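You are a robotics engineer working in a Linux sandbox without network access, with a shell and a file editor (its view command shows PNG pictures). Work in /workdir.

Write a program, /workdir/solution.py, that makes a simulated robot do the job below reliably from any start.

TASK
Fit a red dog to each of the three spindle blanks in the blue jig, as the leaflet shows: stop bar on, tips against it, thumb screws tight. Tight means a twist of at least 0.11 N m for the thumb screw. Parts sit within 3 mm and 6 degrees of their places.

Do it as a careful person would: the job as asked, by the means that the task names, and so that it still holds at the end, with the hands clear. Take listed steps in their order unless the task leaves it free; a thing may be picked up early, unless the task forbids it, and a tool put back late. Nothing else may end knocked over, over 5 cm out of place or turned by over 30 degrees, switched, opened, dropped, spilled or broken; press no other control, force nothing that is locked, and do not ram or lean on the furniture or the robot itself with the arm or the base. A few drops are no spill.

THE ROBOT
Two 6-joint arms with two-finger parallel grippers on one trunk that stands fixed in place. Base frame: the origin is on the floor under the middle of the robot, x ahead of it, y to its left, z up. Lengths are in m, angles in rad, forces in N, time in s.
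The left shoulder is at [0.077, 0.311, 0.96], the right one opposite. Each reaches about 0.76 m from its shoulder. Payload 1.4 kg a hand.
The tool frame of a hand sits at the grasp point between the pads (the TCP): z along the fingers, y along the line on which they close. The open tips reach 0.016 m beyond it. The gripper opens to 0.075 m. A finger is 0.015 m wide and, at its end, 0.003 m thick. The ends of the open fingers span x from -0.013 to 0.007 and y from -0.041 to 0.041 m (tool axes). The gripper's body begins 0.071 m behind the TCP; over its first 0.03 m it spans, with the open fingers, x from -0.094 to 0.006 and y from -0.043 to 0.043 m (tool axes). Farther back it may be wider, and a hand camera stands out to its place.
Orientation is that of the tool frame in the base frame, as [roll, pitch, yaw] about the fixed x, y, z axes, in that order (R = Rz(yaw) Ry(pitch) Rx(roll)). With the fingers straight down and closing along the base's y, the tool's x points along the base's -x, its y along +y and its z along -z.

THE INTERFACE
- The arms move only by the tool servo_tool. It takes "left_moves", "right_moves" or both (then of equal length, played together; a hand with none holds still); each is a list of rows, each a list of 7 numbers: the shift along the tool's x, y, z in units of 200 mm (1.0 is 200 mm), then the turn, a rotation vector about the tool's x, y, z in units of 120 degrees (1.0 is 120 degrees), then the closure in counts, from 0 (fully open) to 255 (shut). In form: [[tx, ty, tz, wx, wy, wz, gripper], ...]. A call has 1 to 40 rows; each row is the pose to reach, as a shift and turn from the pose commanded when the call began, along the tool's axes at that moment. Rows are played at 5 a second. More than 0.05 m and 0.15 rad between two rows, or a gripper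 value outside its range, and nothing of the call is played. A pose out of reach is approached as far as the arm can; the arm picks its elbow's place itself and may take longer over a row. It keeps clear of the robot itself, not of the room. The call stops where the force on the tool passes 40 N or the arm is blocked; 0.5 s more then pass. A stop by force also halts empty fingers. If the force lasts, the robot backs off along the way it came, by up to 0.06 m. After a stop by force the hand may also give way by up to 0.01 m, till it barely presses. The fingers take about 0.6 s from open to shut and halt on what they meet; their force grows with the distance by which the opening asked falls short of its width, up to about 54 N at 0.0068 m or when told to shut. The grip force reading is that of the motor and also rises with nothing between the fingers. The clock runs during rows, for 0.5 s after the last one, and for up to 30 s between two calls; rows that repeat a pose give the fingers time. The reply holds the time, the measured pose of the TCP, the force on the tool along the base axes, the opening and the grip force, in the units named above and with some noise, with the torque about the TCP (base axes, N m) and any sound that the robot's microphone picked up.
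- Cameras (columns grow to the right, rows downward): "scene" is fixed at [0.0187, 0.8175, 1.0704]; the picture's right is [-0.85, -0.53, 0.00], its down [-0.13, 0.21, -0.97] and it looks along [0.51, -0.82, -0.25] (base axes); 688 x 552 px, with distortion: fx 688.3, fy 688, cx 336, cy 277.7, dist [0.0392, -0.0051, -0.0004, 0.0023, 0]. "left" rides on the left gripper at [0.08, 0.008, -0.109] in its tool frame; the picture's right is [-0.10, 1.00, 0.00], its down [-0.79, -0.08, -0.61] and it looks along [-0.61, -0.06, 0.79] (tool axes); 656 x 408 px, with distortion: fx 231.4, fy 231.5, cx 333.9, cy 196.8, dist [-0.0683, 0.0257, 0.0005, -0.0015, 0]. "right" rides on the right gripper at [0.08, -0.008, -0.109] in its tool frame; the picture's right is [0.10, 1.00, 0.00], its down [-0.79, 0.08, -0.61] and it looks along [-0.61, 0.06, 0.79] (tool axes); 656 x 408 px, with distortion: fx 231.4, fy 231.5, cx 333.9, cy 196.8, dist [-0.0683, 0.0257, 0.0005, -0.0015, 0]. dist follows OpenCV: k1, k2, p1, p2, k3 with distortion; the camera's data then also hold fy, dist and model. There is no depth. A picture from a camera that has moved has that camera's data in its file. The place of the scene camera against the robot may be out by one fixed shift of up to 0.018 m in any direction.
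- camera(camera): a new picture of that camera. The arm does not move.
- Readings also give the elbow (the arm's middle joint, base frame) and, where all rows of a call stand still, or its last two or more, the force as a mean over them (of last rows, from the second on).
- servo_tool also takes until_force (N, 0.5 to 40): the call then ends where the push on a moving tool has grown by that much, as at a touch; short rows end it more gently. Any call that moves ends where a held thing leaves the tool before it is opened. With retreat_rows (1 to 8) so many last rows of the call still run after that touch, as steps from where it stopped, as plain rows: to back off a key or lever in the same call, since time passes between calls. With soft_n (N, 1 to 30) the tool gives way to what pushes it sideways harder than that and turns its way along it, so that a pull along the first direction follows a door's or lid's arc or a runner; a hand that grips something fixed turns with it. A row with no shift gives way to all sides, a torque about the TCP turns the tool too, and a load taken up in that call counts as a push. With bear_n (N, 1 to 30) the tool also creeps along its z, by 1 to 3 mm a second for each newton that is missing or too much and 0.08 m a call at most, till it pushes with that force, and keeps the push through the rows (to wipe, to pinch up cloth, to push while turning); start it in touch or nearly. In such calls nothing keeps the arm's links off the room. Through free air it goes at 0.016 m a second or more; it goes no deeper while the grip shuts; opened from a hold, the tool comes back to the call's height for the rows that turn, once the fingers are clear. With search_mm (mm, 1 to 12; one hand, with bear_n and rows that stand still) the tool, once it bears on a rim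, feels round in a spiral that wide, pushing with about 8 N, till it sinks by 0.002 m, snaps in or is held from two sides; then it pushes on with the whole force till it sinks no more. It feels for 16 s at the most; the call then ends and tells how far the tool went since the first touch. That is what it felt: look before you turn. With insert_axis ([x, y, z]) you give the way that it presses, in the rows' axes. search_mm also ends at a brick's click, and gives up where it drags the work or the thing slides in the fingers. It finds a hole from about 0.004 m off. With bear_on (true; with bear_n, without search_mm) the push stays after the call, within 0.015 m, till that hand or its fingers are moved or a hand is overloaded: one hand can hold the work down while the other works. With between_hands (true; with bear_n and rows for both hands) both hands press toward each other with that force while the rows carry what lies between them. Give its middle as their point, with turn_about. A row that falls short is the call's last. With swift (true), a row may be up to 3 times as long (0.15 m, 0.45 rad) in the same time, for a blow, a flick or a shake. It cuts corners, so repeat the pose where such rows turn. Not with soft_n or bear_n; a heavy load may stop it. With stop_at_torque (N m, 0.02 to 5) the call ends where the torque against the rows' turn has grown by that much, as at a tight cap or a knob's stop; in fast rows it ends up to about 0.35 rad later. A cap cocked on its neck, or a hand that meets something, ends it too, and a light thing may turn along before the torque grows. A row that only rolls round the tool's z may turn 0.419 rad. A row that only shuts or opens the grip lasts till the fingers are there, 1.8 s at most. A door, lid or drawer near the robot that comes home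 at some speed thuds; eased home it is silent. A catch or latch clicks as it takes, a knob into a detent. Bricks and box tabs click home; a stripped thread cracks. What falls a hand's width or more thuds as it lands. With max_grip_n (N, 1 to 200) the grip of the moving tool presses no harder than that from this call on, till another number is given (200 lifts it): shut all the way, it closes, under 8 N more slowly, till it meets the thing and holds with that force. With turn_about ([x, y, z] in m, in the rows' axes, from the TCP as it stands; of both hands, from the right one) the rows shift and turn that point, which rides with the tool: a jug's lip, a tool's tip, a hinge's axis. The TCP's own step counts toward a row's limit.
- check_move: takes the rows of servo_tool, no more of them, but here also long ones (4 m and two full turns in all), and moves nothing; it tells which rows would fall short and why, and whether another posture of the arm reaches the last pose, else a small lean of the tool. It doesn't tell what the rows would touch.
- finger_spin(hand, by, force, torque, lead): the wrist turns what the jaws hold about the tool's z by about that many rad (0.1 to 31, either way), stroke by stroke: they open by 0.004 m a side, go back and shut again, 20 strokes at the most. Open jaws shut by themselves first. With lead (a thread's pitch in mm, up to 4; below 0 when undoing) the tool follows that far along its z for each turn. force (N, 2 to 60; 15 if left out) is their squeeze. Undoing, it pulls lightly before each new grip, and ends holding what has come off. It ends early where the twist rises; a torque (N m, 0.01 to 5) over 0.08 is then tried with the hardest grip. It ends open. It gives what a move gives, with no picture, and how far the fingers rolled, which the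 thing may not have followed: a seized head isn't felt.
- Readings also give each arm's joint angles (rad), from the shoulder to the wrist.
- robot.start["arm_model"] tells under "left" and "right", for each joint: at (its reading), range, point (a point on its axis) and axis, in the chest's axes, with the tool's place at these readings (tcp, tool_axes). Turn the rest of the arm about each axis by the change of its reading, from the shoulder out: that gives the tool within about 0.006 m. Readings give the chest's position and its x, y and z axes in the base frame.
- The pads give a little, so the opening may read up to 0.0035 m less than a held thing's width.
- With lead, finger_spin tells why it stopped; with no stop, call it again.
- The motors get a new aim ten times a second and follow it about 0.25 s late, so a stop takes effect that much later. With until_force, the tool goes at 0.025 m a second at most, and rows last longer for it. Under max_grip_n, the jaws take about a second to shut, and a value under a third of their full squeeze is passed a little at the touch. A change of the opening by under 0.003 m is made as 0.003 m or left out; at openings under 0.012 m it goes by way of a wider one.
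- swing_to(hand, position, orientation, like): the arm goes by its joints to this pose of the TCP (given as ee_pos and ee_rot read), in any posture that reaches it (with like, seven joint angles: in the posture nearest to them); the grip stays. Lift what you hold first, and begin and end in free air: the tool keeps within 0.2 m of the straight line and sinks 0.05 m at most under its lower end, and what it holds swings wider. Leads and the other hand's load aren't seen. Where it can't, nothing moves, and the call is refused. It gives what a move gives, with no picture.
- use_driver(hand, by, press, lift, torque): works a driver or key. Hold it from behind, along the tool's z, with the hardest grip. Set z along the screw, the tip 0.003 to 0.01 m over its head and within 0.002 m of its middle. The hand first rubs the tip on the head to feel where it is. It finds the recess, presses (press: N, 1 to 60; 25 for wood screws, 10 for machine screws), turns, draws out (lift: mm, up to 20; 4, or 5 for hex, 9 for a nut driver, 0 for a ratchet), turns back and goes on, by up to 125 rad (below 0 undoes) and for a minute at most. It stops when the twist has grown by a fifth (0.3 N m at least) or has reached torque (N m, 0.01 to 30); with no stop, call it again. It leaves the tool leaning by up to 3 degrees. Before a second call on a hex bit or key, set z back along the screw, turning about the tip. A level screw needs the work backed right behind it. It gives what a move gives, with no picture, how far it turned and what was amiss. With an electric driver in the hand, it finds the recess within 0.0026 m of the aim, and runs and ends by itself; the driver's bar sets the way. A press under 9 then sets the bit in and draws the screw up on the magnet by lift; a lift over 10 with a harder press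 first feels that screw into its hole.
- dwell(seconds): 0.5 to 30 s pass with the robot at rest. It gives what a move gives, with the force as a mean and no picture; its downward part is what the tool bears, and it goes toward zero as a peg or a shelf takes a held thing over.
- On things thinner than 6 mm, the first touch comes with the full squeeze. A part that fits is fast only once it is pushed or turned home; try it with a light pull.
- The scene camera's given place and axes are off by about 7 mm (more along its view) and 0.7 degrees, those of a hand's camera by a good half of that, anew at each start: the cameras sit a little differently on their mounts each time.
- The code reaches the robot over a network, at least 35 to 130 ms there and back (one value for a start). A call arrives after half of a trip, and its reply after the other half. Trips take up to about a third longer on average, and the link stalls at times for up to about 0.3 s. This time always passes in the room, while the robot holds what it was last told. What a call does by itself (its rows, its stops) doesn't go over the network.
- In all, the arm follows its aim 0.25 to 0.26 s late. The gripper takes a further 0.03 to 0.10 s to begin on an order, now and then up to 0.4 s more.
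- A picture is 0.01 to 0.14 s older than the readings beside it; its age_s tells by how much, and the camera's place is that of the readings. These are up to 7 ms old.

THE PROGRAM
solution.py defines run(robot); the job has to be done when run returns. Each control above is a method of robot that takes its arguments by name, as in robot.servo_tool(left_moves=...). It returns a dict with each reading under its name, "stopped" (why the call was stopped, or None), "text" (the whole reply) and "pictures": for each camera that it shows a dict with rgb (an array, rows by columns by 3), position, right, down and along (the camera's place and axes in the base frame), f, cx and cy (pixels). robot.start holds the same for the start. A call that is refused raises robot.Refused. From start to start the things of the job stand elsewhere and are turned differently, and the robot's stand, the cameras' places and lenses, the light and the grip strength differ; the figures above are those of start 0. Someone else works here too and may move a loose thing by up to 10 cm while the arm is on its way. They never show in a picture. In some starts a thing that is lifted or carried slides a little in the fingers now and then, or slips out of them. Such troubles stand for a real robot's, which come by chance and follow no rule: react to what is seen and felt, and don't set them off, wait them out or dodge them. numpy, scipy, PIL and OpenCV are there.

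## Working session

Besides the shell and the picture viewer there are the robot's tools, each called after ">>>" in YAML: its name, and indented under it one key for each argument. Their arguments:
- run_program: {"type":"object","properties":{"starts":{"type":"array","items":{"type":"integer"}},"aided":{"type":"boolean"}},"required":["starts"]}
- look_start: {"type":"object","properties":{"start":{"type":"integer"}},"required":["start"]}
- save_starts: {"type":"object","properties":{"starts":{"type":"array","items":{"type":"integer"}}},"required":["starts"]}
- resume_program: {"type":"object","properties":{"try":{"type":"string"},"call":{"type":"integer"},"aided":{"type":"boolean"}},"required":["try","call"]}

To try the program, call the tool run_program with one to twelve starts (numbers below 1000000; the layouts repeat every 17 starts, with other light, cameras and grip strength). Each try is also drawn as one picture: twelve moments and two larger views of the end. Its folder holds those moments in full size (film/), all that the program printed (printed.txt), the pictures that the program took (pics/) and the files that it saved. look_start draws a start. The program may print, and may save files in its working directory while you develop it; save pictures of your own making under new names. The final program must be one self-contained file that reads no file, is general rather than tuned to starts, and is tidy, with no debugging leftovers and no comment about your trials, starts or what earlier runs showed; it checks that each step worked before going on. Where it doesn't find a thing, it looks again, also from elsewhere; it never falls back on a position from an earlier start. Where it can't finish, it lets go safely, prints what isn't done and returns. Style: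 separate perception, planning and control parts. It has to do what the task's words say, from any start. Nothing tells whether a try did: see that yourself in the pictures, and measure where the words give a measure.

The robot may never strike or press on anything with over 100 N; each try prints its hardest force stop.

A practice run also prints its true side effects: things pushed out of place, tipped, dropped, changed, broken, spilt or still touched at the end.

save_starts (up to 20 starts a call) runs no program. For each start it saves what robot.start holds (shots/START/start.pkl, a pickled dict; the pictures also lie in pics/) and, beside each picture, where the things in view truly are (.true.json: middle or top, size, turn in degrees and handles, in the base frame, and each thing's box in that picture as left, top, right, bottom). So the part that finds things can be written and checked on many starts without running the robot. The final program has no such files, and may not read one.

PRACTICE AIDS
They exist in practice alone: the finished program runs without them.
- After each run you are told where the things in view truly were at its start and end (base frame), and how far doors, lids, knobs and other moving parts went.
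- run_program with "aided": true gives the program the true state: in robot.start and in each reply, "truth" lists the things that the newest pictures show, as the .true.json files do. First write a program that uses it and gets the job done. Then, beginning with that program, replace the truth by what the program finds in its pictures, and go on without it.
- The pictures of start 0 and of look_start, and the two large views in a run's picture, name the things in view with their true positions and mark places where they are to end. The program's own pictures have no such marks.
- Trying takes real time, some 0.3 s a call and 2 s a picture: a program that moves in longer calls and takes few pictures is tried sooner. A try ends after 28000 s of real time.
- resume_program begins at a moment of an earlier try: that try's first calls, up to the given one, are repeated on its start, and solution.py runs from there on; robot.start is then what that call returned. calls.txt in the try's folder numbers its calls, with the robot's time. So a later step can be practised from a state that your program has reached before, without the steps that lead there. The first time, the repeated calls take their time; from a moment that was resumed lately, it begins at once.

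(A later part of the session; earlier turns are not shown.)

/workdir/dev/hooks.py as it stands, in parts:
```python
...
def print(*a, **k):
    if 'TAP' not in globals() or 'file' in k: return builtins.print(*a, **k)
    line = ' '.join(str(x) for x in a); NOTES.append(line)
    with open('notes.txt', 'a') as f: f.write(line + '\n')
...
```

```bash
cd /workdir && cat src/60_control.py src/50_paths.py; cat dev/hooks.py dev/x_all.py dev/dv.py
```

```text
# ======================================================================================
# Control: one arm
# ======================================================================================

# For each joint: its play, how far it trails its aim while it turns, and its stiffness (N m/rad).
BACKLASH = np.array([2.0, 1.2, 0.6, 0.4, 1.0, 0.5]) / 1000
JOINT_LAG = np.array([2.0, 12.5, 7.0, 6.5, 5.5, 3.7]) / 1000 + BACKLASH
JOINT_STIFFNESS = np.array([80, 80, 80, 10, 10, 10])
ROW_LIMIT, ROW_STRIDE, ROW_SWING = 40, 0.046, 0.138
WEIGHTS = {'bar': 1.3, 'dog': 0.6, 'blank': 0.65, 'screw': 0.35}  # in N


class Link:
    """The robot and its newest readings."""

    def __init__(self, robot):
        self.robot, self.reply = robot, robot.start

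    def order(self, control, **arguments):
        try:
            self.reply = getattr(self.robot, control)(**arguments)
        except self.robot.Refused as refusal:
            raise Setback('the robot refused: %s' % refusal) from None


class Arm:
    """Moves one arm along true joint angles, making up for its offsets and its friction.

    aim holds the joint angles last commanded, and senses the ways in which the joints last turned.
    trim is the local correction that a picture gave; load is the held part, in the tool frame.
    """

    def __init__(self, link, side):
        self.link, self.side = link, side
        mount = inv(read_pose(link.reply, side)) @ picture_pose(link.reply['pictures'][side])
        self.calibration = Calibration(side, mount)
        self.ideal = self.calibration.ideal
        self.senses = np.zeros(6)
        self.aim, self.opening, self.adrift = self.readings, WIDE_OPEN, True
        self.trim = np.eye(4)
        self.load = None

    def reading(self, name):
        return np.asarray(self.link.reply[self.side + '_' + name], float)

    @property
    def chain(self):
        return self.calibration.chain.moved(self.trim)

    @property
    def readings(self):
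        """The motors' angles less the backlash, in the senses in which they last turned."""
        return self.ideal.joints(read_pose(self.link.reply, self.side)) - BACKLASH * self.senses

    @property
    def joints(self):
        """The true joint angles, as far as the calibration tells."""
        readings = self.readings
        return readings + self.calibration.errors(readings)

    @property
    def pose(self):
        return self.chain.tool(self.joints)

    @property
    def gap(self):
        return float(self.reading('finger_gap'))

    @property
    def is_empty(self):
        return self.gap < 1.5 * MM

    def held(self):
        """The load, where it is now."""
        return self.load.at(self.pose @ self.load.pose)

    def things(self):
        return arm_things(self.chain, self.joints, self.gap)

    def readings_at(self, joints):
        """What the motors would read at some true joint angles."""
        return joints - self.calibration.errors(joints - self.chain.offsets)

    def trim_by(self, shot):
        """Takes a registered picture's word for where the hand is."""
        joints = shot.readings + self.calibration.errors(shot.readings)
        reckoned = self.calibration.chain.tool(joints) @ self.calibration.finger_mount
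        self.trim = shot.pose @ inv(reckoned)

    def resume_control(self):
        """Aims the arm at where it is, so that its aim is known again."""
        pose = read_pose(self.link.reply, self.side)
        self.aim, self.adrift = self.ideal.joints(pose), True
        with contextlib.suppress(Setback):
            self.link.order('swing_to', hand=self.side, position=pose[:3, 3].tolist(),
                            orientation=self.reading('ee_rot').tolist())
            self.adrift = bool(self.link.reply['stopped'])

    def rows_to(self, aims):
        """The rows of servo_tool that lead from the present aim through some others."""
        moves = twist_between(np.eye(4), inv(self.ideal.tool(self.aim)) @ self.ideal.tool(aims))
        closure = round(255 * (1 - float(self.opening) / WIDE_OPEN))
        return [[*(move[3:] / 0.2).tolist(), *(move[:3] / (120 * DEG)).tolist(), closure]
                for move in moves]

    def play(self, aims, **options):
        """Sends joint aims, one to a row; gives the reason if they were not all played."""
        steps = np.concatenate([resample(self.ideal, pair, ROW_STRIDE, ROW_SWING)[1:]
                                for pair in zip([self.aim, *aims], aims)])
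        for first in range(0, len(steps), ROW_LIMIT):
            batch = steps[first:first + ROW_LIMIT]
            self.link.order('servo_tool', **{self.side + '_moves': self.rows_to(batch)}, **options)
            self.aim, reply = batch[-1], self.link.reply
            if reply['stopped'] or 'out of reach' in reply['text']:
                self.resume_control()
                return reply['stopped'] or 'out of reach'
        return None

    def force_lead(self, joints, force=0.0, lever=np.zeros(3)):
        """How far the aim must lead the soft joints to bear the load and push at a lever's end."""
        force = np.ones(3) * force
        wrench = np.concatenate([np.cross(lever, force), force], -1)
        wrench[..., 5] += WEIGHTS[self.load.kind] if self.load else 0.0
        return (self.chain.jacobian(joints) @ wrench[..., None])[..., 0] / JOINT_STIFFNESS

    def leading(self, path, force):
        """Aims that lead the joints along a path, which begins where they are, against friction."""
        wanted = self.readings_at(path)
        pushes = self.force_lead(path, force)
        lead = np.clip(self.aim - wanted[0] - pushes[0], -JOINT_LAG, JOINT_LAG)
        anchor, aims = wanted[0], []
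        for joints, push in zip(wanted[1:], pushes[1:]):
            moving = np.abs(joints - anchor) > 0.0005
            self.senses = np.where(moving, np.sign(joints - anchor), self.senses)
            lead = np.where(moving, self.senses * JOINT_LAG, lead)
            anchor = np.where(moving, joints, anchor)
            aims.append(anchor + lead + push)
        return aims

    def obey(self, aims):
        """Plays joint aims, and makes sure that the arm was not stopped and still has its load."""
        reason = self.play(aims)
        if reason:
            raise Setback('the %s arm was stopped (%s)' % (self.side, reason))
        if self.load and self.is_empty:
            raise Setback('the %s has slipped out of the hand' % self.load.kind)

    def follow(self, *legs, stride=0.035, force=0.0):
        """Goes through lists of joint waypoints, and comes to rest after each."""
        if self.adrift:
            self.resume_control()
        path, swing = [self.joints], min(12 * stride, 0.12)
        for waypoints in legs:
            path += [*resample(self.chain, [path[-1], *waypoints], stride, swing)[1:]]
            path += path[-1:]
        self.obey(self.leading(np.array(path), force))

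    def joints_for(self, poses):
        joints = self.chain.joints(poses)
        if self.chain.room(np.atleast_2d(joints)).min() < -0.1:
            raise Setback('out of the %s arm\'s reach' % self.side)
        return joints

    def glide(self, *poses, stride=0.006, force=0.0):
        """Goes from tool pose to tool pose in straight lines, pushing with a force."""
        legs = [self.joints_for(straight(*ends)[1:]) for ends in zip((self.pose, *poses), poses)]
        self.follow(*legs, stride=stride, force=force)

    def settle(self, pose):
        """Goes to a tool pose in free air, and again while friction leaves the hand off it."""
        for _ in range(6):
            self.glide(pose)
            self.relax()
            if norm((self.pose - pose)[:3, 3]) < 1.5 * MM:
                return

    def relax(self):
        """Stops pushing."""
        self.play([self.readings + self.force_lead(self.joints)] * 2)

    def push(self, forces, point):
        """Pushes from where the hand is with each of some forces in turn, at a point."""
        bearing = self.force_lead(self.joints)
        leads = self.force_lead(self.joints, np.array(forces), point - self.pose[:3, 3]) - bearing
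        aims = self.readings + bearing + leads + JOINT_LAG * np.tanh(leads / JOINT_LAG)
        self.senses = np.where(np.abs(leads[-1]) > JOINT_LAG, np.sign(leads[-1]), self.senses)
        self.obey(aims)

    def picture(self, bystanders):
        """A shot of the hand's camera, placed by the readings."""
        picture = self.link.robot.camera(camera=self.side)['pictures'][self.side]
        readings = self.ideal.joints(picture_pose(picture) @ inv(self.calibration.given_mount))
        shot = Shot(picture, self.side, readings - BACKLASH * self.senses, self.gap, bystanders)
        self.calibration.place(shot)
        shot.pose = self.trim @ shot.pose
        return shot

    def set_opening(self, opening, force=None):
        """Opens or shuts the jaws; a force limits their squeeze from now on."""
        self.opening = min(opening, WIDE_OPEN)
        rows = 3 + int(abs(opening - self.gap) / 0.025)
        self.play([self.aim] * rows, **({'max_grip_n': force} if force else {}))
# ======================================================================================
# Planning: clearance, routes and viewpoints
# ======================================================================================

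WIDE_OPEN = 0.075
JOINT_MARGIN = 0.1  # kept from the ends of the joints' ranges
ARMS_APART = 0.07  # kept between the arms, on top of any margin


def resample(chain, waypoints, stride, swing):
    """Joint angles along waypoints, in even steps of at most a stride and a swing of the tool."""
    waypoints = np.array(waypoints)
    fine = np.concatenate([np.linspace(a, b, int(np.abs(b - a).max() / 0.1) + 1, endpoint=False)
                           for a, b in zip(waypoints, waypoints[1:])] + [waypoints[-1:]])
    poses = chain.tool(fine)
    twists = twist_between(poses[:-1], poses[1:])
    effort = np.r_[0, np.cumsum(np.maximum(norm(twists[:, 3:], axis=1) / stride,
                                           norm(twists[:, :3], axis=1) / swing) + 1e-9)]
    marks = np.linspace(0, effort[-1], int(np.ceil(effort[-1])) + 1)
    return np.array([np.interp(marks, effort, column) for column in fine.T]).T


def straight(start, end):
    """Poses along a straight line from one pose to another."""
    twist = twist_between(start, end)
    count = int(max(norm(twist[3:]) / 0.004, norm(twist[:3]) / 0.04)) + 2
    return np.array([nudge(start, twist * share) for share in np.linspace(0, 1, count)])


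def rest_joints(chain):
    """The posture in which an arm waits, clear of the work."""
    return chain.joints(shift([0.26, 0.44 * chain.sign, 1.0]) @ FINGERS_DOWN)


class Mover:
    """An arm as the planner sees it: with its opening and its load, among obstacles."""

    def __init__(self, chain, gap, obstacles, other_arm, load=None):
        self.chain, self.obstacles, self.other_arm = chain, obstacles, other_arm
        self.things = hand_things(np.eye(4), gap) + ([load] if load else [])
        self.points = skin_of(self.things)

    def room(self, joints, limit):
        """The clearance of hand, load and forearm in a posture, up to a limit."""
        _, elbow, wrist, _, tool = self.chain.links(joints)
        links = skin_of([Thing('forearm', elbow), Thing('wrist', wrist)])
        points = np.r_[carry(tool, self.points), links]
        return min(distances(points, self.obstacles, limit).min(),
                   distances(points, self.other_arm, limit + ARMS_APART).min() - ARMS_APART)

    def rough_rooms(self, tools, limit):
        """An upper bound of the room at many tool poses, by a few points of the hand."""
        few = self.points[ConvexHull(self.points).vertices[::4]]
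        points = carry_all(tools, few).reshape(-1, 3)
        rooms = np.minimum(distances(points, self.obstacles, limit),
                           distances(points, self.other_arm, limit + ARMS_APART) - ARMS_APART)
        return rooms.reshape(len(tools), -1).min(1)

    def is_clear(self, waypoints, margin):
        """Whether a path keeps a margin, or else the room that its nearer end has."""
        path = resample(self.chain, waypoints, 0.012, 0.08)
        places = self.chain.tool(path)[:, :3, 3]
        ends = [(places[k], self.room(path[k], margin)) for k in (0, -1)]
        for joints, place in zip(path[1:-1], places[1:-1]):
            needed = min(room - MM + 0.3 * norm(place - end) for end, room in ends)
            if self.room(joints, margin) < min(needed, margin - MM):
                return False
        return True

    def exits(self, joints):
        """Postures by which to leave a posture or come to it: ever higher ones, then roomy ones."""
        lifts = np.clip(joints + np.outer((0, 0.06, 0.12, 0.2, 0.3, 0.45), (0, -1, 0, 1, 0, 0)),
                        JOINT_LOW + JOINT_MARGIN, JOINT_HIGH - JOINT_MARGIN)
        upward = shift(0.05 * grid((-1, 0, 1), (-1, 0, 1), [1]))
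        steps = self.chain.joints(upward @ self.chain.tool(joints))
        steps = sorted(steps[self.chain.room(steps) > 0], key=lambda step: -self.room(step, 0.06))
        return [*lifts, *steps[:2]]

    def route(self, start, end):
        """Joint waypoints of a clear path, raised or drawn in as far as it takes."""
        pairs = sorted(itertools.product(enumerate(self.exits(start)), enumerate(self.exits(end))),
                       key=lambda pair: pair[0][0] + pair[1][0])
        first, last = (np.r_[joints[0], rest_joints(self.chain)[1:]] for joints in (start, end))
        options = [[start, out, back, end] for (_, out), (_, back) in pairs]
        options += [[start, out, *middle, back, end] for (j, out), (k, back) in pairs if j == k
                    for middle in ([first], [last], [first, last])]
        for margin in (0.022, 0.012):
            for waypoints in options:
                if self.is_clear(waypoints, margin):
                    return waypoints
        raise Setback('no clear path')


def viewpoints(mover, mount, here, probes, reach, eyes=(), margin=0.03):
    """Joint angles, best first, from which a hand camera sees some points well.

    reach is the range of distances. The view is to differ from those of some other eyes;
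    for a long thing, only the angle around it counts.
    """
    random, count = np.random.default_rng(len(eyes)), 40000
    target = probes.mean(0)
    tilt, bearing = random.uniform(0, 65 * DEG, count), random.uniform(-np.pi, np.pi, count)
    tools = (turn(Z, bearing) @ turn(Y, tilt) @ turn(Z, random.uniform(-np.pi, np.pi, count))
             @ FINGERS_DOWN)
    aside, above = random.uniform(-0.7, 0.7, count), random.uniform(0.05, 0.6, count)
    sight = np.einsum('nij,nj->ni', (tools @ mount)[:, :3, :3],
                      unit(np.c_[aside, -above, np.ones(count)]))
    distance = random.uniform(*reach, count)
    tools[:, :3, 3] = target - sight * distance[:, None] - (tools @ mount)[:, :3, 3]
    cameras, joints = tools @ mount, mover.chain.joints(tools)
    cost = 12 * distance + 0.3 * np.abs(joints - here).max(1) + 0.3 * tilt
    cost += np.abs(aside) * 0.7 + np.abs(above - 0.4) + 0.7 * sight[:, 2]
    _, extents, axes = np.linalg.svd(probes - target)
    telling = axes[1:] if extents[0] > 3 * extents[1] else axes
    for eye in eyes:
        apart = angle_between(-sight @ telling.T, telling @ (eye - target))
        cost += 3 * np.exp(-(apart / (45 * DEG)) ** 2)
    usable = np.nonzero((mover.chain.room(joints) > JOINT_MARGIN) & (sight[:, 2] < -0.35)
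                        & (tools[:, 2, 3] > TABLE_TOP + margin + 0.02))[0]
    usable, rated = usable[mover.rough_rooms(tools[usable], margin) >= margin], []
    for k in usable[np.argsort(cost[usable])][:1000]:
        tool, eye = tools[k], cameras[k, :3, 3]
        if mover.room(joints[k], margin) >= margin:
            own = [thing.at(tool @ thing.pose) for thing in mover.things if thing.kind != 'camera']
            local = carry(inv(cameras[k]), probes)
            seen = (np.abs(local[:, :2]) < local[:, 2:] * [1.25, 0.78]).all(1)
            seen &= unhidden(eye, probes, own + mover.obstacles + mover.other_arm)
            rated.append((cost[k] + 5 * (1 - seen.mean()), k))
            if len(rated) == 200 or (len(rated) > 5 and min(rated)[0] < cost[k]):
                break
    return [joints[k] for _, k in sorted(rated)[:6]]
# ---------------- dev hooks ----------------
import pickle, time, sys, os, traceback
np.set_printoptions(precision=2, suppress=True, linewidth=170)
import builtins, re, warnings
warnings.filterwarnings('ignore', 'Gimbal')
NOTES = []
def print(*a, **k):
    if 'TAP' not in globals() or 'file' in k: return builtins.print(*a, **k)
    line = ' '.join(str(x) for x in a); NOTES.append(line)
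    with open('notes.txt', 'a') as f: f.write(line + '\n')
def digest(L):
    out = []
    for l in L:
        if l.startswith('checkpoint') and 'setback' not in l: w = l.split(); out.append('%s@%s' % (w[2].replace('_thumb', '').replace('finding_the_things', 'survey').replace('far_', 'f').replace('middle_', 'm').replace('near_', 'n'), w[1]))
        elif l.startswith('checkpoint'): out[-1] += '@' + l.split()[1] + '\n'
        elif re.match(r'#\d+ (aside|search)', l): out.append(l.split()[1])
        elif re.match(r'#\d+ (tip|bar) miss', l): out.append('.')
        elif re.match(r'#\d+ short', l): out.append('s%.1f' % (float(l.split()[2]) * 1e3))
        elif re.match(r'#\d+ stroke [2-9]\d', l): out.append('T' + l.split()[2] + ':' + re.search(r'\((.*?)\)', l).group(1).replace(' ', '/'))
        elif l.strip() and not l.startswith(('#', 'resumed')): out.append('!!' + l.strip().replace('hand out of reach, approached as far as the arm can', 'short')[:150])
    return ' '.join(out).replace('. .', '..').replace('. .', '..')
def _getstate(s):
    d = {**s.__dict__}
    if 'pic' in d: d['rgb'] = None; d['covered'] = np.packbits(d['covered'])
    return d
PICS = {}
def _setstate(s, d):
    s.__dict__.update(d)
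    if d['rgb'] is None:
        import glob
        folder, k = s.pic
        if folder not in PICS: PICS[folder] = sorted((f for f in glob.glob(folder + '/pics/*.png') if not os.path.basename(f).startswith('000')), key=lambda f: int(os.path.basename(f).split('_')[0]))
        s.rgb = cv2.imread(PICS[folder][k])[..., ::-1].copy(); s.covered = np.unpackbits(s.covered).reshape(s.rgb.shape[:2]) > 0
Shot.__getstate__ = _getstate; Shot.__setstate__ = _setstate
class Tap:
    """logs calls"""
    def __init__(s, robot):
        s._r = robot; s.shots = []; s.start = robot.start; s.Refused = robot.Refused; s.n = 0; s.log = []; s.truth = robot.start.get('truth'); s.t0 = time.time(); s.clock = robot.start.get('clock', 0)
    def __getattr__(s, name):
        if name.startswith('_'): raise AttributeError(name)
        f = getattr(s._r, name)
        def g(**kw):
            try: r = f(**kw)
            except s.Refused as e:
                print('REFUSED', name, e); raise
            s.n += 1; s.clock = r.get('clock', s.clock)
            if r.get('truth'): s.truth = r['truth']
            odd = [l for l in r.get('text', '').split('\n') if l.strip() and name != 'camera' and not l.startswith(('left_', 'right_', 'clock', 'chest')) and 'joints allow a turn' not in l]
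            if odd or r.get('stopped'): print('   [#%d %s: %s]' % (s.n, name, ' | '.join(odd)[:300] or r['stopped']))
            return r
        return g
import copyreg
class _P(pickle.Pickler):
    def persistent_id(s, o):
        if isinstance(o, Tap): return 'robot'
class _U(pickle.Unpickler):
    robot = None
    def persistent_load(s, pid): return s.robot
    def find_class(s, m, n): return globals()[n] if n in globals() and not m.startswith(('numpy', 'scipy', 'builtins')) else super().find_class(m, n)
import types
_mod = sys.modules.setdefault('job_state', types.ModuleType('job_state'))
for _c in [v for v in list(globals().values()) if isinstance(v, type) and v.__module__ == globals().get('__name__', 'builtins')]:
    try: _c.__module__ = 'job_state'; setattr(_mod, _c.__name__, _c)
    except Exception: pass
def dump(o, f):
    with open(f, 'wb') as h: _P(h).dump(o)
def undump(f, robot=None):
    with open(f, 'rb') as h:
        u = _U(h); u.robot = robot; return u.load()
def pstr(T):
    return '%s rpy %s' % ((T[:3, 3] * 1000).round(1), np.degrees(Rotation.from_matrix(T[:3, :3]).as_euler('xyz')).round(1))
def tstr(t): return 'rot %s mm %s' % (np.degrees(t[:3]).round(2), (t[3:] * 1000).round(2))
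def draw(shot, things, k=2, box=None, gamma=.8, dots=True):
    from PIL import Image, ImageDraw
    box = box or (0, 0, shot.rgb.shape[1], shot.rgb.shape[0])
    im = Image.fromarray((255 * (shot.rgb / 255.) ** gamma).astype('uint8')).crop(box); im = im.resize((int(im.width * k), int(im.height * k)), Image.BICUBIC); d = ImageDraw.Draw(im)
    for t in things:
        if hasattr(t.shape, 'points') and dots:
            for u in (outline(shot, shot.pose, t, [o for o in things if o is not t] + shot.bystanders)[1] - box[:2] + .5) * k - .5:
                d.ellipse([u[0] - .6, u[1] - .6, u[0] + .6, u[1] + .6], fill=(255, 0, 255))
    return im
def tile(ims, out, cols=2):
    from PIL import Image
    w = max(i.width for i in ims); h = max(i.height for i in ims); W = Image.new('RGB', (w * cols, h * ((len(ims) + cols - 1) // cols)))
    for i, im in enumerate(ims): W.paste(im, ((i % cols) * w, (i // cols) * h))
    W.save(out)
def around(shot, p, half=60):
    u = shot.pixels(np.asarray(p)); x = int(np.clip(u[0], half, 656 - half)); y = int(np.clip(u[1], half, 408 - half)); return (x - half, y - half, x + half, y + half)

RESUME = '/workdir/dev/resume.txt'
def begin(robot, make):
    """dev: wraps the robot, loads a checkpoint when resuming"""
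    tap = Tap(robot); global TAP; TAP = tap
    if robot.start.get('clock', 0) > 1:
        f = open(RESUME).read().strip(); job = undump(f, tap); job.__class__ = make; job.arms[0].link.reply = robot.start; tap.n = int(f.split('ck_')[1].split('.')[0].split('_')[0]); print('resumed', f, 'clock', tap.clock)
    else: job = make(tap)
    return tap, job
def checkpoint(job, tag=''):
    if sys.exc_info()[0] not in (None, Setback): print('EXC', traceback.format_exc()[-700:])
    dump(job, 'ck_%d_%s.pkl' % (TAP.n, tag)); print('checkpoint', TAP.n, tag, 'clock', TAP.clock, 'cpu %.0f' % time.process_time(), flush=True)
_shoot = Cell.shoot
def _tapped(s, arm):
    sh = _shoot(s, arm); sh.truth = TAP.truth; sh.n = TAP.n; sh.pic = (os.getcwd(), len(TAP.shots)); TAP.shots.append(None); return sh
Cell.shoot = _tapped

def _fmt(x):
    if isinstance(x, np.ndarray) and x.shape == (6,) and np.abs(x[3:]).max() < 0.2: return tstr(x)
    if isinstance(x, (float, np.floating)): return '%.4g' % x
    if isinstance(x, (list, tuple)): return '(' + ' '.join(_fmt(y) for y in x) + ')'
    return str(x)
QUIET = {'sight', 'fitting', 'leaflet'}
def _note(s, *a):
    if a[0] not in QUIET and 'TAP' in globals(): print('#%d' % TAP.n, *[_fmt(x) for x in a], flush=True)
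Scene.note = _note
_track = Scene.track
def _tracked(s, shots, part, *a, **k):
    if 'TAP' in globals(): dump((s, shots, part, a, k), 'tr_%03d.pkl' % TAP.n)
    ok = _track(s, shots, part, *a, **k)
    if 'TAP' in globals() and DRAW:
        tile([draw(sh, s.others(part) + [part], 3, around(sh, part.middle, 90)) for sh in shots], 'tr_%03d.jpg' % TAP.n, len(shots))
    return ok
DRAW = True
Scene.track = _tracked
def injig(cell, pose):
    return inv(cell.scene.one('jig').pose) @ pose

def _dumping(cls, name):
    f = getattr(cls, name)
    def g(s, *a, **k):
        if 'TAP' in globals(): dump((s, a, k), '%s_%03d_%d.pkl' % (name, TAP.n, next(_COUNT)))
        return f(s, *a, **k)
    setattr(cls, name, g)
_COUNT = itertools.count()
for _n in DUMPED if 'DUMPED' in globals() else ('recognise',): _dumping(Scene, _n)

_follow = Arm.follow
def _followed(s, *legs, **k):
    q0 = s.joints
    _follow(s, *legs, **k)
    if 'TAP' in globals():
        end = np.array(legs[-1][-1]); prev = np.array(legs[-2][-1]) if len(legs) > 1 else np.array(legs[-1][-2]) if len(legs[-1]) > 1 and k.get('stride', 1) > .02 else q0
        with open('moves.txt', 'a') as f: print(TAP.n, int(s.side == 'right'), k.get('stride', .035), norm(k.get('force', 0)), WEIGHTS[s.load.kind] if s.load else 0, *end, *(s.joints - end), *(end - prev), *s.senses, *twist_between(s.chain.tool(end), s.pose)[3:], file=f)
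Arm.follow = _followed
TIME_LIMIT = 3300
def run(robot):
    tap, job = begin(robot, Job); QUIET.update(('locate', 'track')); crash = ''
    try:
        if 'RECOVER' in globals() or job.setbacks: job.recover()
        undone = job.work(); job.stand_back(); checkpoint(job, 'end')
    except Exception: crash = traceback.format_exc(); checkpoint(job, 'fail'); undone = ['crash']
    builtins.print(digest(NOTES)[-1100:], crash[-900:])
    builtins.print('SUMMARY', 'not done: %s' % undone[:1] if undone else 'all done', 'clock', tap.clock, 'cpu %.0f' % time.process_time(), 'MB', __import__('resource').getrusage(0).ru_maxrss // 1024)
import subprocess, os; os.environ.get("NOBUILD") or subprocess.run(["python3","/workdir/build.py"],stdout=subprocess.DEVNULL)
exec(compile(open('/workdir/dev/lib.py').read(),'/workdir/dev/lib.py','exec'))
exec(compile(open('/workdir/dev/hooks.py').read(),'/workdir/dev/hooks.py','exec'))
exec(compile(open('/workdir/dev/off.py').read(),'/workdir/dev/off.py','exec'))
```

```bash
cd /workdir && cat src/40_scene.py
```

```text
# ======================================================================================
# Perception: the things on the table
# ======================================================================================

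@dataclass(eq=False)
class Kind:
    """What to expect of a kind of thing.

    The attitudes are the ways in which it usually lies, and the period is the turn after which
    it looks the same. It shows at least an area of its colour, and a least quality of fit.
    """
    count: int
    colour: str
    attitudes: tuple = (np.eye(4),)
    period: float = 360 * DEG
    area: float = 0.0
    least: float = 0.45


@dataclass
class Measure:
    """A part's pose by some pictures, the quality of that fit and the edge points behind it."""
    pose: np.ndarray
    quality: float
    support: float

    @property
    def merit(self):
        """The quality, marked down where few edge points bear it out."""
        return self.quality * self.support / (self.support + 30)


FITTINGS = {'jig': Kind(1, 'blue', area=0.004), 'leaflet': Kind(1, 'white', area=0.01),
            'dog board': Kind(1, 'wood', area=0.006), 'blank board': Kind(1, 'wood', area=0.006)}
PARTS = {'bar': Kind(1, 'yellow', (np.eye(4), turn(Y, 90 * DEG)), 180 * DEG, 4e-4, 0.68),
         'dog': Kind(3, 'red', (np.eye(4), turn(Y, 90 * DEG), turn(X, DOG_ON_EDGE)),
                     360 * DEG, 8e-5, 0.52),
         'screw': Kind(3, 'yellow', tuple(turn(Y, np.array([0, 45, 70, 93, 180]) * DEG)),
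                       360 * DEG, 8e-5),
         'blank': Kind(3, 'steel', (turn(Y, 90 * DEG),), 360 * DEG, 3e-4, 0.58)}
BOARDS, LONG, ROUND = ('dog board', 'blank board'), ('bar', 'blank'), ('blank', 'screw')
CLEAR = 0.78  # the quality of a fit that leaves no doubt
SETTLED = stiffness(np.array([0.02, 0.02, 0.3]) * DEG, np.array([1, 1, 0.02]) * MM)
STRAYING_CAMERA = stiffness(0.6 * DEG, 3 * MM)
ON_TABLE = stiffness(np.array([0.02, 0.02, 10]) * DEG, np.array([15, 15, 0.02]) * MM)


def on_level(shot, pixel, height):
    """Where a pixel's ray comes down to a height."""
    ray = shot.ray(pixel)
    return shot.eye + ray * (height - shot.eye[2]) / min(ray[2], -1e-3)


def in_work_area(point):
    return bool(np.all((point > WORKTOP.shape.low)[:2] & (point < WORKTOP.shape.high)[:2]))


def best_few(guesses, count, distance, angle):
    """The best rated of (rating, pose) pairs, leaving out those that are nearly alike."""
    kept = []
    for _, pose in sorted(guesses, key=lambda guess: -guess[0]):
        twists = [twist_between(pose, other) for other in kept]
        if all(norm(t[:3]) > angle or norm(t[3:]) > distance for t in twists):
            kept.append(pose)
            if len(kept) == count:
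                break
    return kept


def try_poses(shots, kind, poses, offsets, scenery, slack):
    """Rates each pose at the best of some offsets."""
    guesses = []
    for pose in poses:
        ratings = rate_guesses(shots, Thing(kind, pose), offsets, scenery, slack)
        guesses.append((ratings.max(), shift(offsets[ratings.argmax()]) @ pose))
    return guesses


def slid(offsets, thing, slides):
    """Each of some offsets with each of some slides along a thing's length."""
    return (slides[:, None, None] * thing.lengthwise + offsets).reshape(-1, 3)


def likeliest(fits, expected):
    """The best of some fits of a part; one that lies off the expected pose has to match better."""
    def merit(fit):
        jump = twist_between(expected, fit.poses[-1])
        doubt = min(15 * norm(jump[3:]) + 0.4 * norm(jump[:3]), 0.16)
        return fit.match[0] * fit.support[0] / (fit.support[0] + 6) - doubt

    return max(fits, key=merit)


def free_notches(things):
    """The poses of blanks in those notches of their board in which none is known to lie."""
    places = [board.pose @ shift(np.array([0, y, RACK_HEIGHT]) * MM) @ turn(Y, 90 * DEG)
              for board in things if board.kind == 'blank board' for y in RACK_Y]
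    taken = [thing.middle for thing in things if thing.kind == 'blank']
    return [place for place in places if all(norm(spot - place[:3, 3]) > 0.03 for spot in taken)]


class Scene:
    """All that is known to be on the table; a held part is not among it."""

    def __init__(self):
        self.things = []

    def all(self, *kinds):
        return [thing for thing in self.things if thing.kind in kinds]

    def one(self, kind):
        return next(iter(self.all(kind)), None)

    def loose(self, kind):
        return [part for part in self.all(kind) if not part.seated]

    def others(self, *things):
        return [thing for thing in self.things if thing not in things]

    def blobs(self, shot, kind, height):
        """Area and middle pixel of the patches of a kind's colour that nothing known explains."""
        mask = (shot.traces(kind.colour, self.things) == 1).astype(np.uint8)
        mask = cv2.morphologyEx(mask, cv2.MORPH_CLOSE, np.ones((3, 3)))
        _, _, boxes, middles = cv2.connectedComponentsWithStats(mask)
        found = []
        for count, pixel in zip(boxes[1:, cv2.CC_STAT_AREA], middles[1:]):
            if count > 25:
                point = on_level(shot, pixel, height)
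                depth = (point - shot.eye) @ shot.pose[:3, 2]
                area = count * (depth / shot.lens[0, 0]) ** 2
                near = kind in FITTINGS.values() or norm(point - shot.eye) < 0.48
                if near and in_work_area(point) and area > kind.area:
                    found.append((count, pixel))
        return found

    def close_in(self, shot, name, pose, scenery):
        """Fits the jig or a board to one picture, from within a centimetre.

        Gives the quality of the fit, the pose on the table and the pose as the camera sees it.
        """
        near = np.arange(-12, 13, 2) * MM
        _, pose = max(try_poses([shot], name, pose @ turn(Z, np.arange(-6, 7, 2) * DEG),
                                grid(near, near, [0]), scenery, 2), key=lambda guess: guess[0])
        fit = align([shot], [Thing(name, pose)], [ON_TABLE], scenery, (8, 6, 4, 3, 2, 2),
                    [10 * ROUGH_CAMERA])
        enough = fit.support[0] / (fit.support[0] + 0.05 * len(SHAPES[name].points))
        seen = inv(fit.poses[0]) @ fit.poses[1]
        colours = colour_match([shot], Thing(name, shot.pose @ seen), scenery)
        return fit.match[0] * enough * min(1.0, 0.5 + min(colours.values())), pose, seen

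    def find_fittings(self, names, shot):
        """Looks for the jig, or for the boards, in each near patch of their colour."""
        if all(self.one(name) for name in names):
            return
        height, wide = TABLE_TOP + 0.02, np.arange(-90, 91, 9) * MM
        for _, pixel in sorted(self.blobs(shot, FITTINGS[names[0]], height),
                               key=lambda blob: -blob[0])[:3]:
            anchor = np.r_[on_level(shot, pixel, height)[:2], TABLE_TOP]
            if all(self.one(name) for name in names) or norm(anchor - shot.eye) > 0.5:
                continue
            rated = []
            for name in names:
                looks = 'full ' + name if name in BOARDS else name
                poses = (shift(anchor) @ turn(Z, np.arange(0, 360, 8) * DEG)
                         @ shift(-SHAPES[name].middle * [1, 1, 0]))
                coarse = try_poses([shot], looks, poses, grid(wide, wide, [0]), self.things, 5)
                poses = best_few(coarse, 5, 1.0, 20 * DEG)
                rated += [(*self.close_in(shot, looks, pose, self.things)[:2], name)
                          for pose in poses + [pose @ turn(Z, np.pi) for pose in poses[:2]]]
            rated.sort(key=lambda entry: -entry[0])
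            quality, pose, name = rated[0]
            runner_up = max(rival for rival, other, kind in rated
                            if kind != name or other[:3, 0] @ pose[:3, 0] < 0.9)
            self.note('fitting', name, quality, [(round(runner_up,2),)])
            if quality > max(0.62, runner_up + 0.06) and not self.one(name):
                self.things.append(Thing(name, pose))

    def find_leaflet(self, shots):
        """Looks for the white sheet that stands behind the work."""
        behind = grid((0.75, 0.85), np.arange(-0.4, 0.41, 0.1), TABLE_TOP + np.array([0, 0.1, 0.2]))
        views = sorted(shots, key=lambda shot: -shot.cells(shot.pixels(behind))[2].sum())[:9]
        poses = shift([0.75, 0, TABLE_TOP]) @ turn(Z, np.arange(-35, 36, 5) * DEG)
        offsets = grid(np.arange(-150, 151, 8), np.arange(-400, 401, 12), [0]) * MM
        guesses = try_poses(views, 'leaflet', poses, offsets, self.things, 5)
        fits = [align(views, [Thing('leaflet', pose)], [ON_TABLE], self.things, (12, 9, 7, 5, 4, 3))
                for pose in best_few(guesses, 4, 0.03, 2 * DEG)]
        fit = max(fits, key=lambda fit: fit.match[0])
        self.note('leaflet', fit.match, fit.support, len(views))
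        if fit.match[0] > 0.55:
            self.things.append(Thing('leaflet', fit.poses[-1]))

    def sight(self, shot, fitting, spread):
        """A fitting's pose as one picture shows it, for the calibration; None if unclear."""
        scenery = self.others(fitting)
        wide = np.linspace(-spread, spread, 2 * round(spread / 0.006) + 1)
        poses = fitting.pose @ turn(Z, np.array([-5, 0, 5]) * DEG)
        guesses = try_poses([shot], fitting.kind, poses, grid(wide, wide, [0]), scenery, 4)
        quality, _, seen = max((self.close_in(shot, fitting.kind, pose, scenery)
                                for pose in best_few(guesses, 2, 0.012, 1)), key=lambda e: e[0])
        self.note('sight', shot.side, fitting.kind, round(quality, 2))
        if quality < 0.58:
            return None
        fit = align([shot], [fitting.at(shot.pose @ seen)], [FIXED], (), (3, 2), [ROUGH_CAMERA])
        seen = inv(fit.poses[0]) @ shot.pose @ seen
        return Sighting(shot.readings, fitting, seen, fit.weights[0])

    def register(self, shots):
        """Corrects the camera poses by the jig and the boards; a missing board is sought anew."""
        marks = self.all('jig', *BOARDS)
        fit = align(shots, marks, [FIXED if m.kind == 'jig' else SETTLED for m in marks],
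                    self.others(*marks))
        gone = [mark for mark, match, support in zip(marks, fit.match, fit.support)
                if mark.kind != 'jig' and match < 0.35 and support > 0.4 * len(mark.shape.points)]
        if gone:
            self.things = self.others(*gone)
        else:
            for shot, pose, weight in zip(shots, fit.poses, fit.weights):
                shot.pose, shot.weight = pose, weight
            for mark, pose, match in zip(marks, fit.poses[len(shots):], fit.match):
                if mark.kind in BOARDS and match > 0.6:
                    mark.pose = pose
        for shot in shots:
            self.find_fittings(BOARDS, shot)

    def measure(self, shots, part, weight=FREE, reaches=(5, 3, 2, 2)):
        """Fits a part, and rates the fit by its edges, its colour and how the part would rest."""
        scenery, colour = self.others(part), PARTS[part.kind].colour
        fit = align(shots, [part], [weight], scenery, reaches)
        part = part.at(fit.poses[-1])
        traces = np.full(10, UNTOLD)
        for shot in shots:
            points = painted_points(shot, part, scenery + shot.bystanders)[colour]
            near = cv2.dilate(shot.traces(colour, scenery), np.ones((3, 3)))
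            traces = np.r_[traces, shot.sample(near, points)]
        share = np.average(traces, weights=np.where(traces == UNTOLD, 0.25, 1))
        quality = fit.match[0] * min(1.0, share / 0.75)
        skin, in_hole = skin_of([part]), part.kind not in LONG and part.pose[2, 2] > 0.9
        sunk = -distances(skin, [FURNITURE] + ([] if in_hole else self.all(*FITTINGS)), 0.0).min()
        afloat = distances(skin, scenery + [FURNITURE], 0.02).min()
        quality *= np.interp(max(sunk, afloat / 2) / MM, (2.5, 7), (1, 0.6))
        return Measure(part.pose, quality, fit.support[0])

    def shows(self, shot, part):
        """Whether enough of a part is in view to track it."""
        return len(outline(shot, shot.pose, part, self.others(part))[0]) > 50

    def locate(self, shot, scenery=()):
        """Corrects a camera's pose by the jig, what is seated on it and the boards."""
        seated = [part for part in self.all('bar', 'dog', 'blank') if part.seated]
        marks = self.all('jig', *BOARDS) + seated
        scenery, start = self.others(*marks) + list(scenery), shot.pose
        weights = [SETTLED if mark.kind in BOARDS else FIXED for mark in marks]

        def fit_from(pose):
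            shot.pose = pose
            fit = align([shot], marks, weights, scenery, (6, 4, 3, 2, 2), [STRAYING_CAMERA])
            jump = norm((fit.poses[0] - start)[:3, 3])
            return fit.match @ fit.support / (fit.support.sum() + 25) - 10 * jump, fit

        fits = [fit_from(start)]
        if fits[0][0] < 0.7 and fits[0][1].support.sum() > 80:
            offsets = grid(*[np.arange(-10, 11, 2) * MM] * 3)
            ratings = sum(rate_guesses([shot], mark, offsets, self.others(mark), 2)
                          for mark in marks[:3])
            fits += map(fit_from, best_few(zip(ratings, shift(-offsets) @ start), 3, 0.005, 1))
        match, fit = max(fits, key=lambda entry: entry[0])
        self.note('locate', shot.side, [m for m, _ in fits], fit.support, twist_between(start, fit.poses[0]))
        if match > 0.5:
            shot.pose, shot.weight = fit.poses[0], fit.weights[0]
        else:
            shot.pose, shot.weight = start, STRAYING_CAMERA

    def track(self, shots, part, weight, others=()):
        """Fits a part from where it is expected, or from other poses; tells whether it is seen."""
        scenery = self.others(part)
        fits = [align(shots, [part], [weight], scenery, (3, 3, 2, 2))]
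        if fits[0].match[0] < 0.85:
            near = np.arange(-6, 7, 1.5) * MM
            slides = [-48, -36, -24, -12, 12, 24, 36, 48] if part.kind in LONG else []
            poses = [part.pose, *others, *shift(np.outer(slides, part.lengthwise) * MM) @ part.pose]
            guesses = try_poses(shots, part.kind, poses, grid(near, near, near), scenery, 1)
            fits += [align(shots, [part.at(pose)], [weight], scenery, (3, 3, 2, 2))
                     for pose in best_few(guesses, 4, 0.002, 3 * DEG)]
        fit = likeliest(fits, part.pose)
        self.note('track', part.kind, [(f.match[0].round(2), f.support[0]) for f in fits], twist_between(part.pose, fit.poses[-1]))
        if fit.match[0] < 0.5 or fit.support[0] < 20:
            return False
        part.pose = fit.poses[-1]
        for shot, pose in zip(shots, fit.poses):
            shot.pose = pose
        return True

    def gauge_along(self, shots, part, pose, slides):
        """Moves a part to the likeliest of some slides along a pose's z, and gives that slide."""
        for shot in shots:
            self.locate(shot)
        offsets = np.outer(slides, pose[:3, 2])
        slide = slides[rate_guesses(shots, part.at(pose), offsets, self.others(part), 1).argmax()]
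        part.pose = pose @ shift(slide * Z)
        return slide

    def spot(self, shot, pixel, shots, colour):
        """The point on a pixel's ray that has a colour in all pictures that show it."""
        points = np.array([on_level(shot, pixel, TABLE_TOP + h) for h in np.arange(4, 110, 2) * MM])
        free = np.min([t.shape.distances(carry(inv(t.pose), points), 0.05)
                       for t in self.all(*FITTINGS) + [FURNITURE]], axis=0)
        votes = np.where(unhidden(shot.eye, points, self.all(*FITTINGS)) & (free > 2 * MM), 0, -9.0)
        votes -= np.abs(free - 11 * MM) / 0.05
        for other in shots:
            row, column, inside = other.cells(other.pixels(points))
            density = cv2.GaussianBlur(other.colour(colour).astype(np.float32), (0, 0), 4)
            seen = inside & unhidden(other.eye, points, self.all(*FITTINGS))
            votes += np.where(seen, density[row, column], 0.3)
        return points[votes.argmax()]

    def resting_guesses(self, name, anchor, shots):
        """Poses near a point in the attitudes in which a kind of part usually lies."""
        kind, guesses = PARTS[name], []
        near, wide = np.arange(-4, 5, 2) * MM, np.arange(-8, 9, 2) * MM
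        yaw_step, travel, slack = (6 * DEG, 48, 3) if name in LONG else (15 * DEG, 12, 1)
        slides = np.arange(-travel, travel + 1, 4) * MM
        for attitude in kind.attitudes:
            upright_screw = name == 'screw' and abs(attitude[2, 2]) > 0.99
            yaws = [0.0] if upright_screw else np.arange(0, kind.period, yaw_step)
            for pose in shift(anchor) @ turn(Z, yaws) @ attitude:
                offsets = (grid(wide, wide, wide[1:-1]) if name == 'screw'
                           else slid(grid(near, near, near[::2]), Thing(name, pose), slides))
                guesses += try_poses(shots, name, [pose], offsets, self.things, slack)
        return best_few(guesses, 5, 0.01, 25 * DEG)

    def tumbled_guesses(self, name, anchor, shots):
        """Poses of any attitude near a point, bred to cover a part's traces in all pictures."""
        random, shape, colour = np.random.default_rng(0), SHAPES[name], PARTS[name].colour
        points, owners = SKINS[name]
        points = random.choice(points[np.array(shape.colours)[owners] == colour], 32)
        maps = [cv2.GaussianBlur(shot.traces(colour, self.things), (0, 0), 1) for shot in shots]

        def cover(spots):
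            above = spots[..., 2] > TABLE_TOP - 3 * MM
            return above * sum(shot.sample(traces, spots) for shot, traces in zip(shots, maps))

        def fittest(broods, count):
            ratings = np.array([cover(carry_all(brood, points)).mean(1) for brood in broods])
            best = np.arange(len(broods))[:, None], np.argsort(-ratings)[:, :count]
            return ratings[best].ravel(), broods[best].reshape(-1, 4, 4)

        extent = np.minimum(shape.size + 0.01, (1, 1, 0.05))
        seeds = anchor + random.uniform(-1, 1, (100000, 3)) * extent
        seeds = seeds[np.argsort(-cover(seeds))[:3000]]
        seeds = seeds[np.argsort(distances(seeds, self.things, 0.0) < -MM, kind='stable')[:400]]
        spins = Rotation.from_quat(random.normal(size=(40000, 4))).as_rotvec().reshape(10, 4000, 3)
        ratings, poses = fittest(shift(random.choice(seeds, (10, 4000))) @ turn(spins)
                                 @ shift(-random.choice(points, (10, 4000))), 12)
        strides = np.clip((shape.high - shape.low) / 0.03, 1, 3)
        for spread in np.array([6, 5, 4, 3, 2, 1.5, 1]) * MM:
            sizes = np.linspace(0, spread, 50)[:, None]
            steps, spins = random.normal(size=(2, len(poses), 50, 3)) * sizes
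            broods = poses[:, None] @ shift(steps * strides) @ turn(spins / shape.size)
            ratings, poses = fittest(broods, 1)
        if name in ROUND:
            axes, middles = poses[:, :3, 2], poses[:, :3, 3]
            poses = shift(middles) @ turn(Z, heading(axes)) @ turn(Y, angle_between(axes, Z))
        return best_few(zip(ratings, poses), 12, 0.008, 20 * DEG)

    def varied_guesses(self, name, pose, shots):
        """The likeliest poses among some that are a little turned from a pose, or end for end."""
        near = np.array([-2, 0, 2]) * MM
        steps = np.array([-1, 0, 1]) * min(0.005 / SHAPES[name].size, 14 * DEG)
        turns = turn(grid(steps, steps, [0] if name in ROUND else steps * 2))
        if name == 'blank':
            turns = np.r_[turns, turn(X, [np.pi])]
        slides = np.arange(-12, 13, 3) * MM if name in LONG else np.zeros(1)
        offsets = slid(grid(near, near, near), Thing(name, pose), slides)
        guesses = try_poses(shots, name, pose @ turns, offsets, self.things, 1)
        return best_few(guesses, 4, 0.002, 2 * DEG)

    def best_fit(self, name, poses, shots, rivals=()):
        """The best of the fits that start from some poses, and of some rival fits."""
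        fits = [self.measure(shots, Thing(name, pose), reaches=(7, 5, 3, 2, 2)) for pose in poses]
        return max([*rivals, *fits], key=lambda fit: fit.merit)

    def recognise(self, name, anchor, shots, expected=()):
        """The best fit of a part near a point; ever wider guesses are tried while it is unclear."""
        fit = self.best_fit(name, [*expected, *self.resting_guesses(name, anchor, shots)], shots)
        if fit.quality < CLEAR and name != 'screw':
            fit = self.best_fit(name, self.tumbled_guesses(name, anchor, shots), shots, [fit])
        for _ in range(3):
            if 0.3 < fit.quality < CLEAR:
                last = fit
                fit = self.best_fit(name, self.varied_guesses(name, fit.pose, shots), shots, [fit])
                if fit.merit < last.merit + 0.01:
                    break
        return fit

    def adopt(self, name, fit):
        """Takes a part in if its fit is good enough, and gives it."""
        self.note('adopt', name, fit.quality, fit.support, pstr(fit.pose))
        if fit.quality < PARTS[name].least or fit.support < 50 or not in_work_area(fit.pose[:3, 3]):
            return None
        self.things.append(Thing(name, fit.pose))
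        return self.things[-1]

    def find_parts(self, name, shots, wanted):
        """Looks for parts of a kind until the scene has the wanted number."""
        kind, tried = PARTS[name], []
        for _ in range(6):
            if len(self.all(name)) >= wanted:
                return
            blobs = sorted(((count, shot, pixel) for shot in shots
                            for count, pixel in self.blobs(shot, kind, TABLE_TOP + 0.02)),
                           key=lambda blob: -blob[0])
            anchors = (self.spot(shot, pixel, shots, kind.colour) for _, shot, pixel in blobs)
            anchor = next((a for a in anchors if all(norm(a - b) > 0.012 for b in tried)), None)
            if anchor is None:
                return
            tried.append(anchor)
            self.adopt(name, self.recognise(name, anchor, self.best_views(anchor, shots)))

    def best_views(self, point, shots, count=3):
        """The nearest shots that show a point."""
        showing = [shot for shot in shots if shot.cells(shot.pixels(point))[2]
                   and unhidden(shot.eye, point[None] + 5 * MM * Z, self.all(*FITTINGS))[0]]
        return sorted(showing or shots, key=lambda shot: norm(shot.eye - point))[:count]

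    def find_racked_blanks(self, shots, wanted):
        """Looks for blanks, either way round, in the notches of their board."""
        for place in free_notches(self.things):
            if len(self.all('blank')) < wanted:
                views = self.best_views(place[:3, 3], shots)
                slides = np.arange(-30, 31, 2)[:, None] * MM * place[:3, 2]
                guesses = try_poses(views, 'blank', [place, place @ turn(X, np.pi)], slides,
                                    self.things, 1)
                self.adopt('blank', self.best_fit('blank', [pose for _, pose in guesses], views))

    def update(self, shots, wanted):
        """Brings the scene up to date with new pictures; wanted tells the parts not in a hand."""
        self.register(shots)
        for part in self.all(*PARTS):
            views = [shot for shot in shots if norm(shot.eye - part.middle) < 0.32]
            if views and not part.seated:
                fit = self.measure(views, part)
                if fit.support > 80 and fit.quality < 0.35:
                    self.things.remove(part)
                elif fit.support > 80 and fit.quality > 0.5 and len(views) > 1:
                    part.pose = fit.pose
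        self.find_racked_blanks(shots, wanted['blank'])
        for name in PARTS:
            self.find_parts(name, shots, wanted[name])
```

```bash
cd /workdir && cp solution.py backup/solution_tidy036.py && cat > solution.py <<'E'
def run(robot):
    s = robot.start
    print({k: v for k, v in s.items() if k.startswith('left_') or k == 'clock'})
    r = robot.camera(camera='left')
    print([t for t in r.get('truth', []) if 'bar' in str(t)])
    r = robot.camera(camera='scene')
    print([t for t in r.get('truth', []) if 'bar' in str(t)])
E
```

```text
(no output)
```

>>> resume_program:
  try: "036_start41"
  call: 88
  aided: true

```text
start 41: the program ran to its end; ended at 208 s after 2 calls; force stops 0; side effects: stop bar is still touched; picture: runs/037_start41/film.png
truly, at the start (base frame, m): stop bar middle [0.705, 0.263, 0.751], turned 178.0 degrees; carrier dog middle [0.515, 0.311, 0.784], turned -81.0 degrees; spindle blank middle [0.528, -0.232, 0.77], turned 145.0 degrees; carrier dog middle [0.525, 0.252, 0.784], turned -81.0 degrees; spindle blank middle [0.575, -0.249, 0.77], turned 71.0 degrees; carrier dog middle [0.534, 0.192, 0.784], turned -81.0 degrees; spindle blank middle [0.623, -0.265, 0.77], turned -3.0 degrees; thumb screw middle [0.388, 0.303, 0.757], turned -177.0 degrees; thumb screw middle [0.481, 0.289, 0.758], turned 80.0 degrees; thumb screw middle [0.434, 0.118, 0.751], turned -116.0 degrees; dog board middle [0.525, 0.252, 0.763], turned -81.0 degrees; blank board middle [0.575, -0.249, 0.755], turned -109.0 degrees
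truly, at the end (base frame, m): stop bar middle [0.755, 0.323, 0.751], turned 174.0 degrees; carrier dog middle [0.515, 0.311, 0.784], turned -81.0 degrees; spindle blank middle [0.528, -0.232, 0.77], turned 145.0 degrees; carrier dog middle [0.525, 0.252, 0.784], turned -81.0 degrees; spindle blank middle [0.575, -0.249, 0.77], turned 71.0 degrees; carrier dog middle [0.534, 0.192, 0.784], turned -81.0 degrees; spindle blank middle [0.623, -0.265, 0.77], turned -3.0 degrees; thumb screw middle [0.388, 0.303, 0.757], turned -177.0 degrees; thumb screw middle [0.481, 0.289, 0.758], turned 80.0 degrees; thumb screw middle [0.434, 0.118, 0.751], turned -116.0 degrees; dog board middle [0.525, 0.252, 0.763], turned -81.0 degrees; dog fitting leaflet middle [0.858, -0.102, 0.873], turned -91.0 degrees
{'clock': 208.2, 'left_ee_pos': [0.7464, 0.3217, 0.776], 'left_ee_rot': [-2.564, 0.784, -2.122], 'left_force': [-1.9, -0.3, 0.2], 'left_moment': [0.0, 0.02, -0.06], 'left_finger_gap': 0.0466, 'left_grip_force': 0.0, 'left_joint angles': [-0.021, 1.311, 0.0, 0.813, 0.098, 1.773, 0.653], 'left_elbow': [0.335, 0.3062, 1.028]}
[{'name': 'stop bar', 'centre': [0.755, 0.323, 0.751], 'size': [0.016, 0.14, 0.022], 'yaw': 174.0, 'tilt': 0, 'foot_top_z': [0.74, 0.762]}]
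[{'name': 'stop bar', 'centre': [0.755, 0.323, 0.751], 'size': [0.016, 0.14, 0.022], 'yaw': 174.0, 'tilt': 0, 'foot_top_z': [0.74, 0.762]}]
```

>>> resume_program:
  try: "036_start41"
  call: 89
  aided: true

```text
start 41: the program ran to its end; ended at 210 s after 2 calls; force stops 0; side effects: none; picture: runs/038_start41/film.png
truly, at the start (base frame, m): stop bar middle [0.705, 0.263, 0.751], turned 178.0 degrees; carrier dog middle [0.515, 0.311, 0.784], turned -81.0 degrees; spindle blank middle [0.528, -0.232, 0.77], turned 145.0 degrees; carrier dog middle [0.525, 0.252, 0.784], turned -81.0 degrees; spindle blank middle [0.575, -0.249, 0.77], turned 71.0 degrees; carrier dog middle [0.534, 0.192, 0.784], turned -81.0 degrees; spindle blank middle [0.623, -0.265, 0.77], turned -3.0 degrees; thumb screw middle [0.388, 0.303, 0.757], turned -177.0 degrees; thumb screw middle [0.481, 0.289, 0.758], turned 80.0 degrees; thumb screw middle [0.434, 0.118, 0.751], turned -116.0 degrees; dog board middle [0.525, 0.252, 0.763], turned -81.0 degrees; blank board middle [0.575, -0.249, 0.755], turned -109.0 degrees
truly, at the end (base frame, m): stop bar middle [0.778, 0.32, 0.748], turned -10.0 degrees; carrier dog middle [0.515, 0.311, 0.784], turned -81.0 degrees; spindle blank middle [0.528, -0.232, 0.77], turned 145.0 degrees; carrier dog middle [0.525, 0.252, 0.784], turned -81.0 degrees; spindle blank middle [0.575, -0.249, 0.77], turned 71.0 degrees; carrier dog middle [0.534, 0.192, 0.784], turned -81.0 degrees; spindle blank middle [0.623, -0.265, 0.77], turned -3.0 degrees; thumb screw middle [0.388, 0.303, 0.757], turned -177.0 degrees; thumb screw middle [0.481, 0.289, 0.758], turned 80.0 degrees; thumb screw middle [0.434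, 0.118, 0.751], turned -116.0 degrees; dog board middle [0.525, 0.252, 0.763], turned -81.0 degrees; dog fitting leaflet middle [0.858, -0.102, 0.873], turned -91.0 degrees
{'clock': 209.8, 'left_ee_pos': [0.7537, 0.3215, 0.7868], 'left_ee_rot': [-2.51, 0.799, -2.079], 'left_force': [1.6, -0.3, 0.0], 'left_mean force': [0.62, 0.24, -0.02], 'left_moment': [-0.02, -0.02, 0.06], 'left_finger_gap': 0.0, 'left_grip_force': 45.3, 'left_joint angles': [-0.021, 1.307, 0.0, 0.805, 0.073, 1.775, 0.663], 'left_elbow': [0.3349, 0.306, 1.0289]}
[{'name': 'stop bar', 'centre': [0.778, 0.32, 0.748], 'size': [0.016, 0.14, 0.022], 'yaw': -10.0, 'tilt': 90, 'foot_top_z': [0.74, 0.756]}]
[{'name': 'stop bar', 'centre': [0.778, 0.32, 0.748], 'size': [0.016, 0.14, 0.022], 'yaw': -10.0, 'tilt': 90, 'foot_top_z': [0.74, 0.756]}]
```

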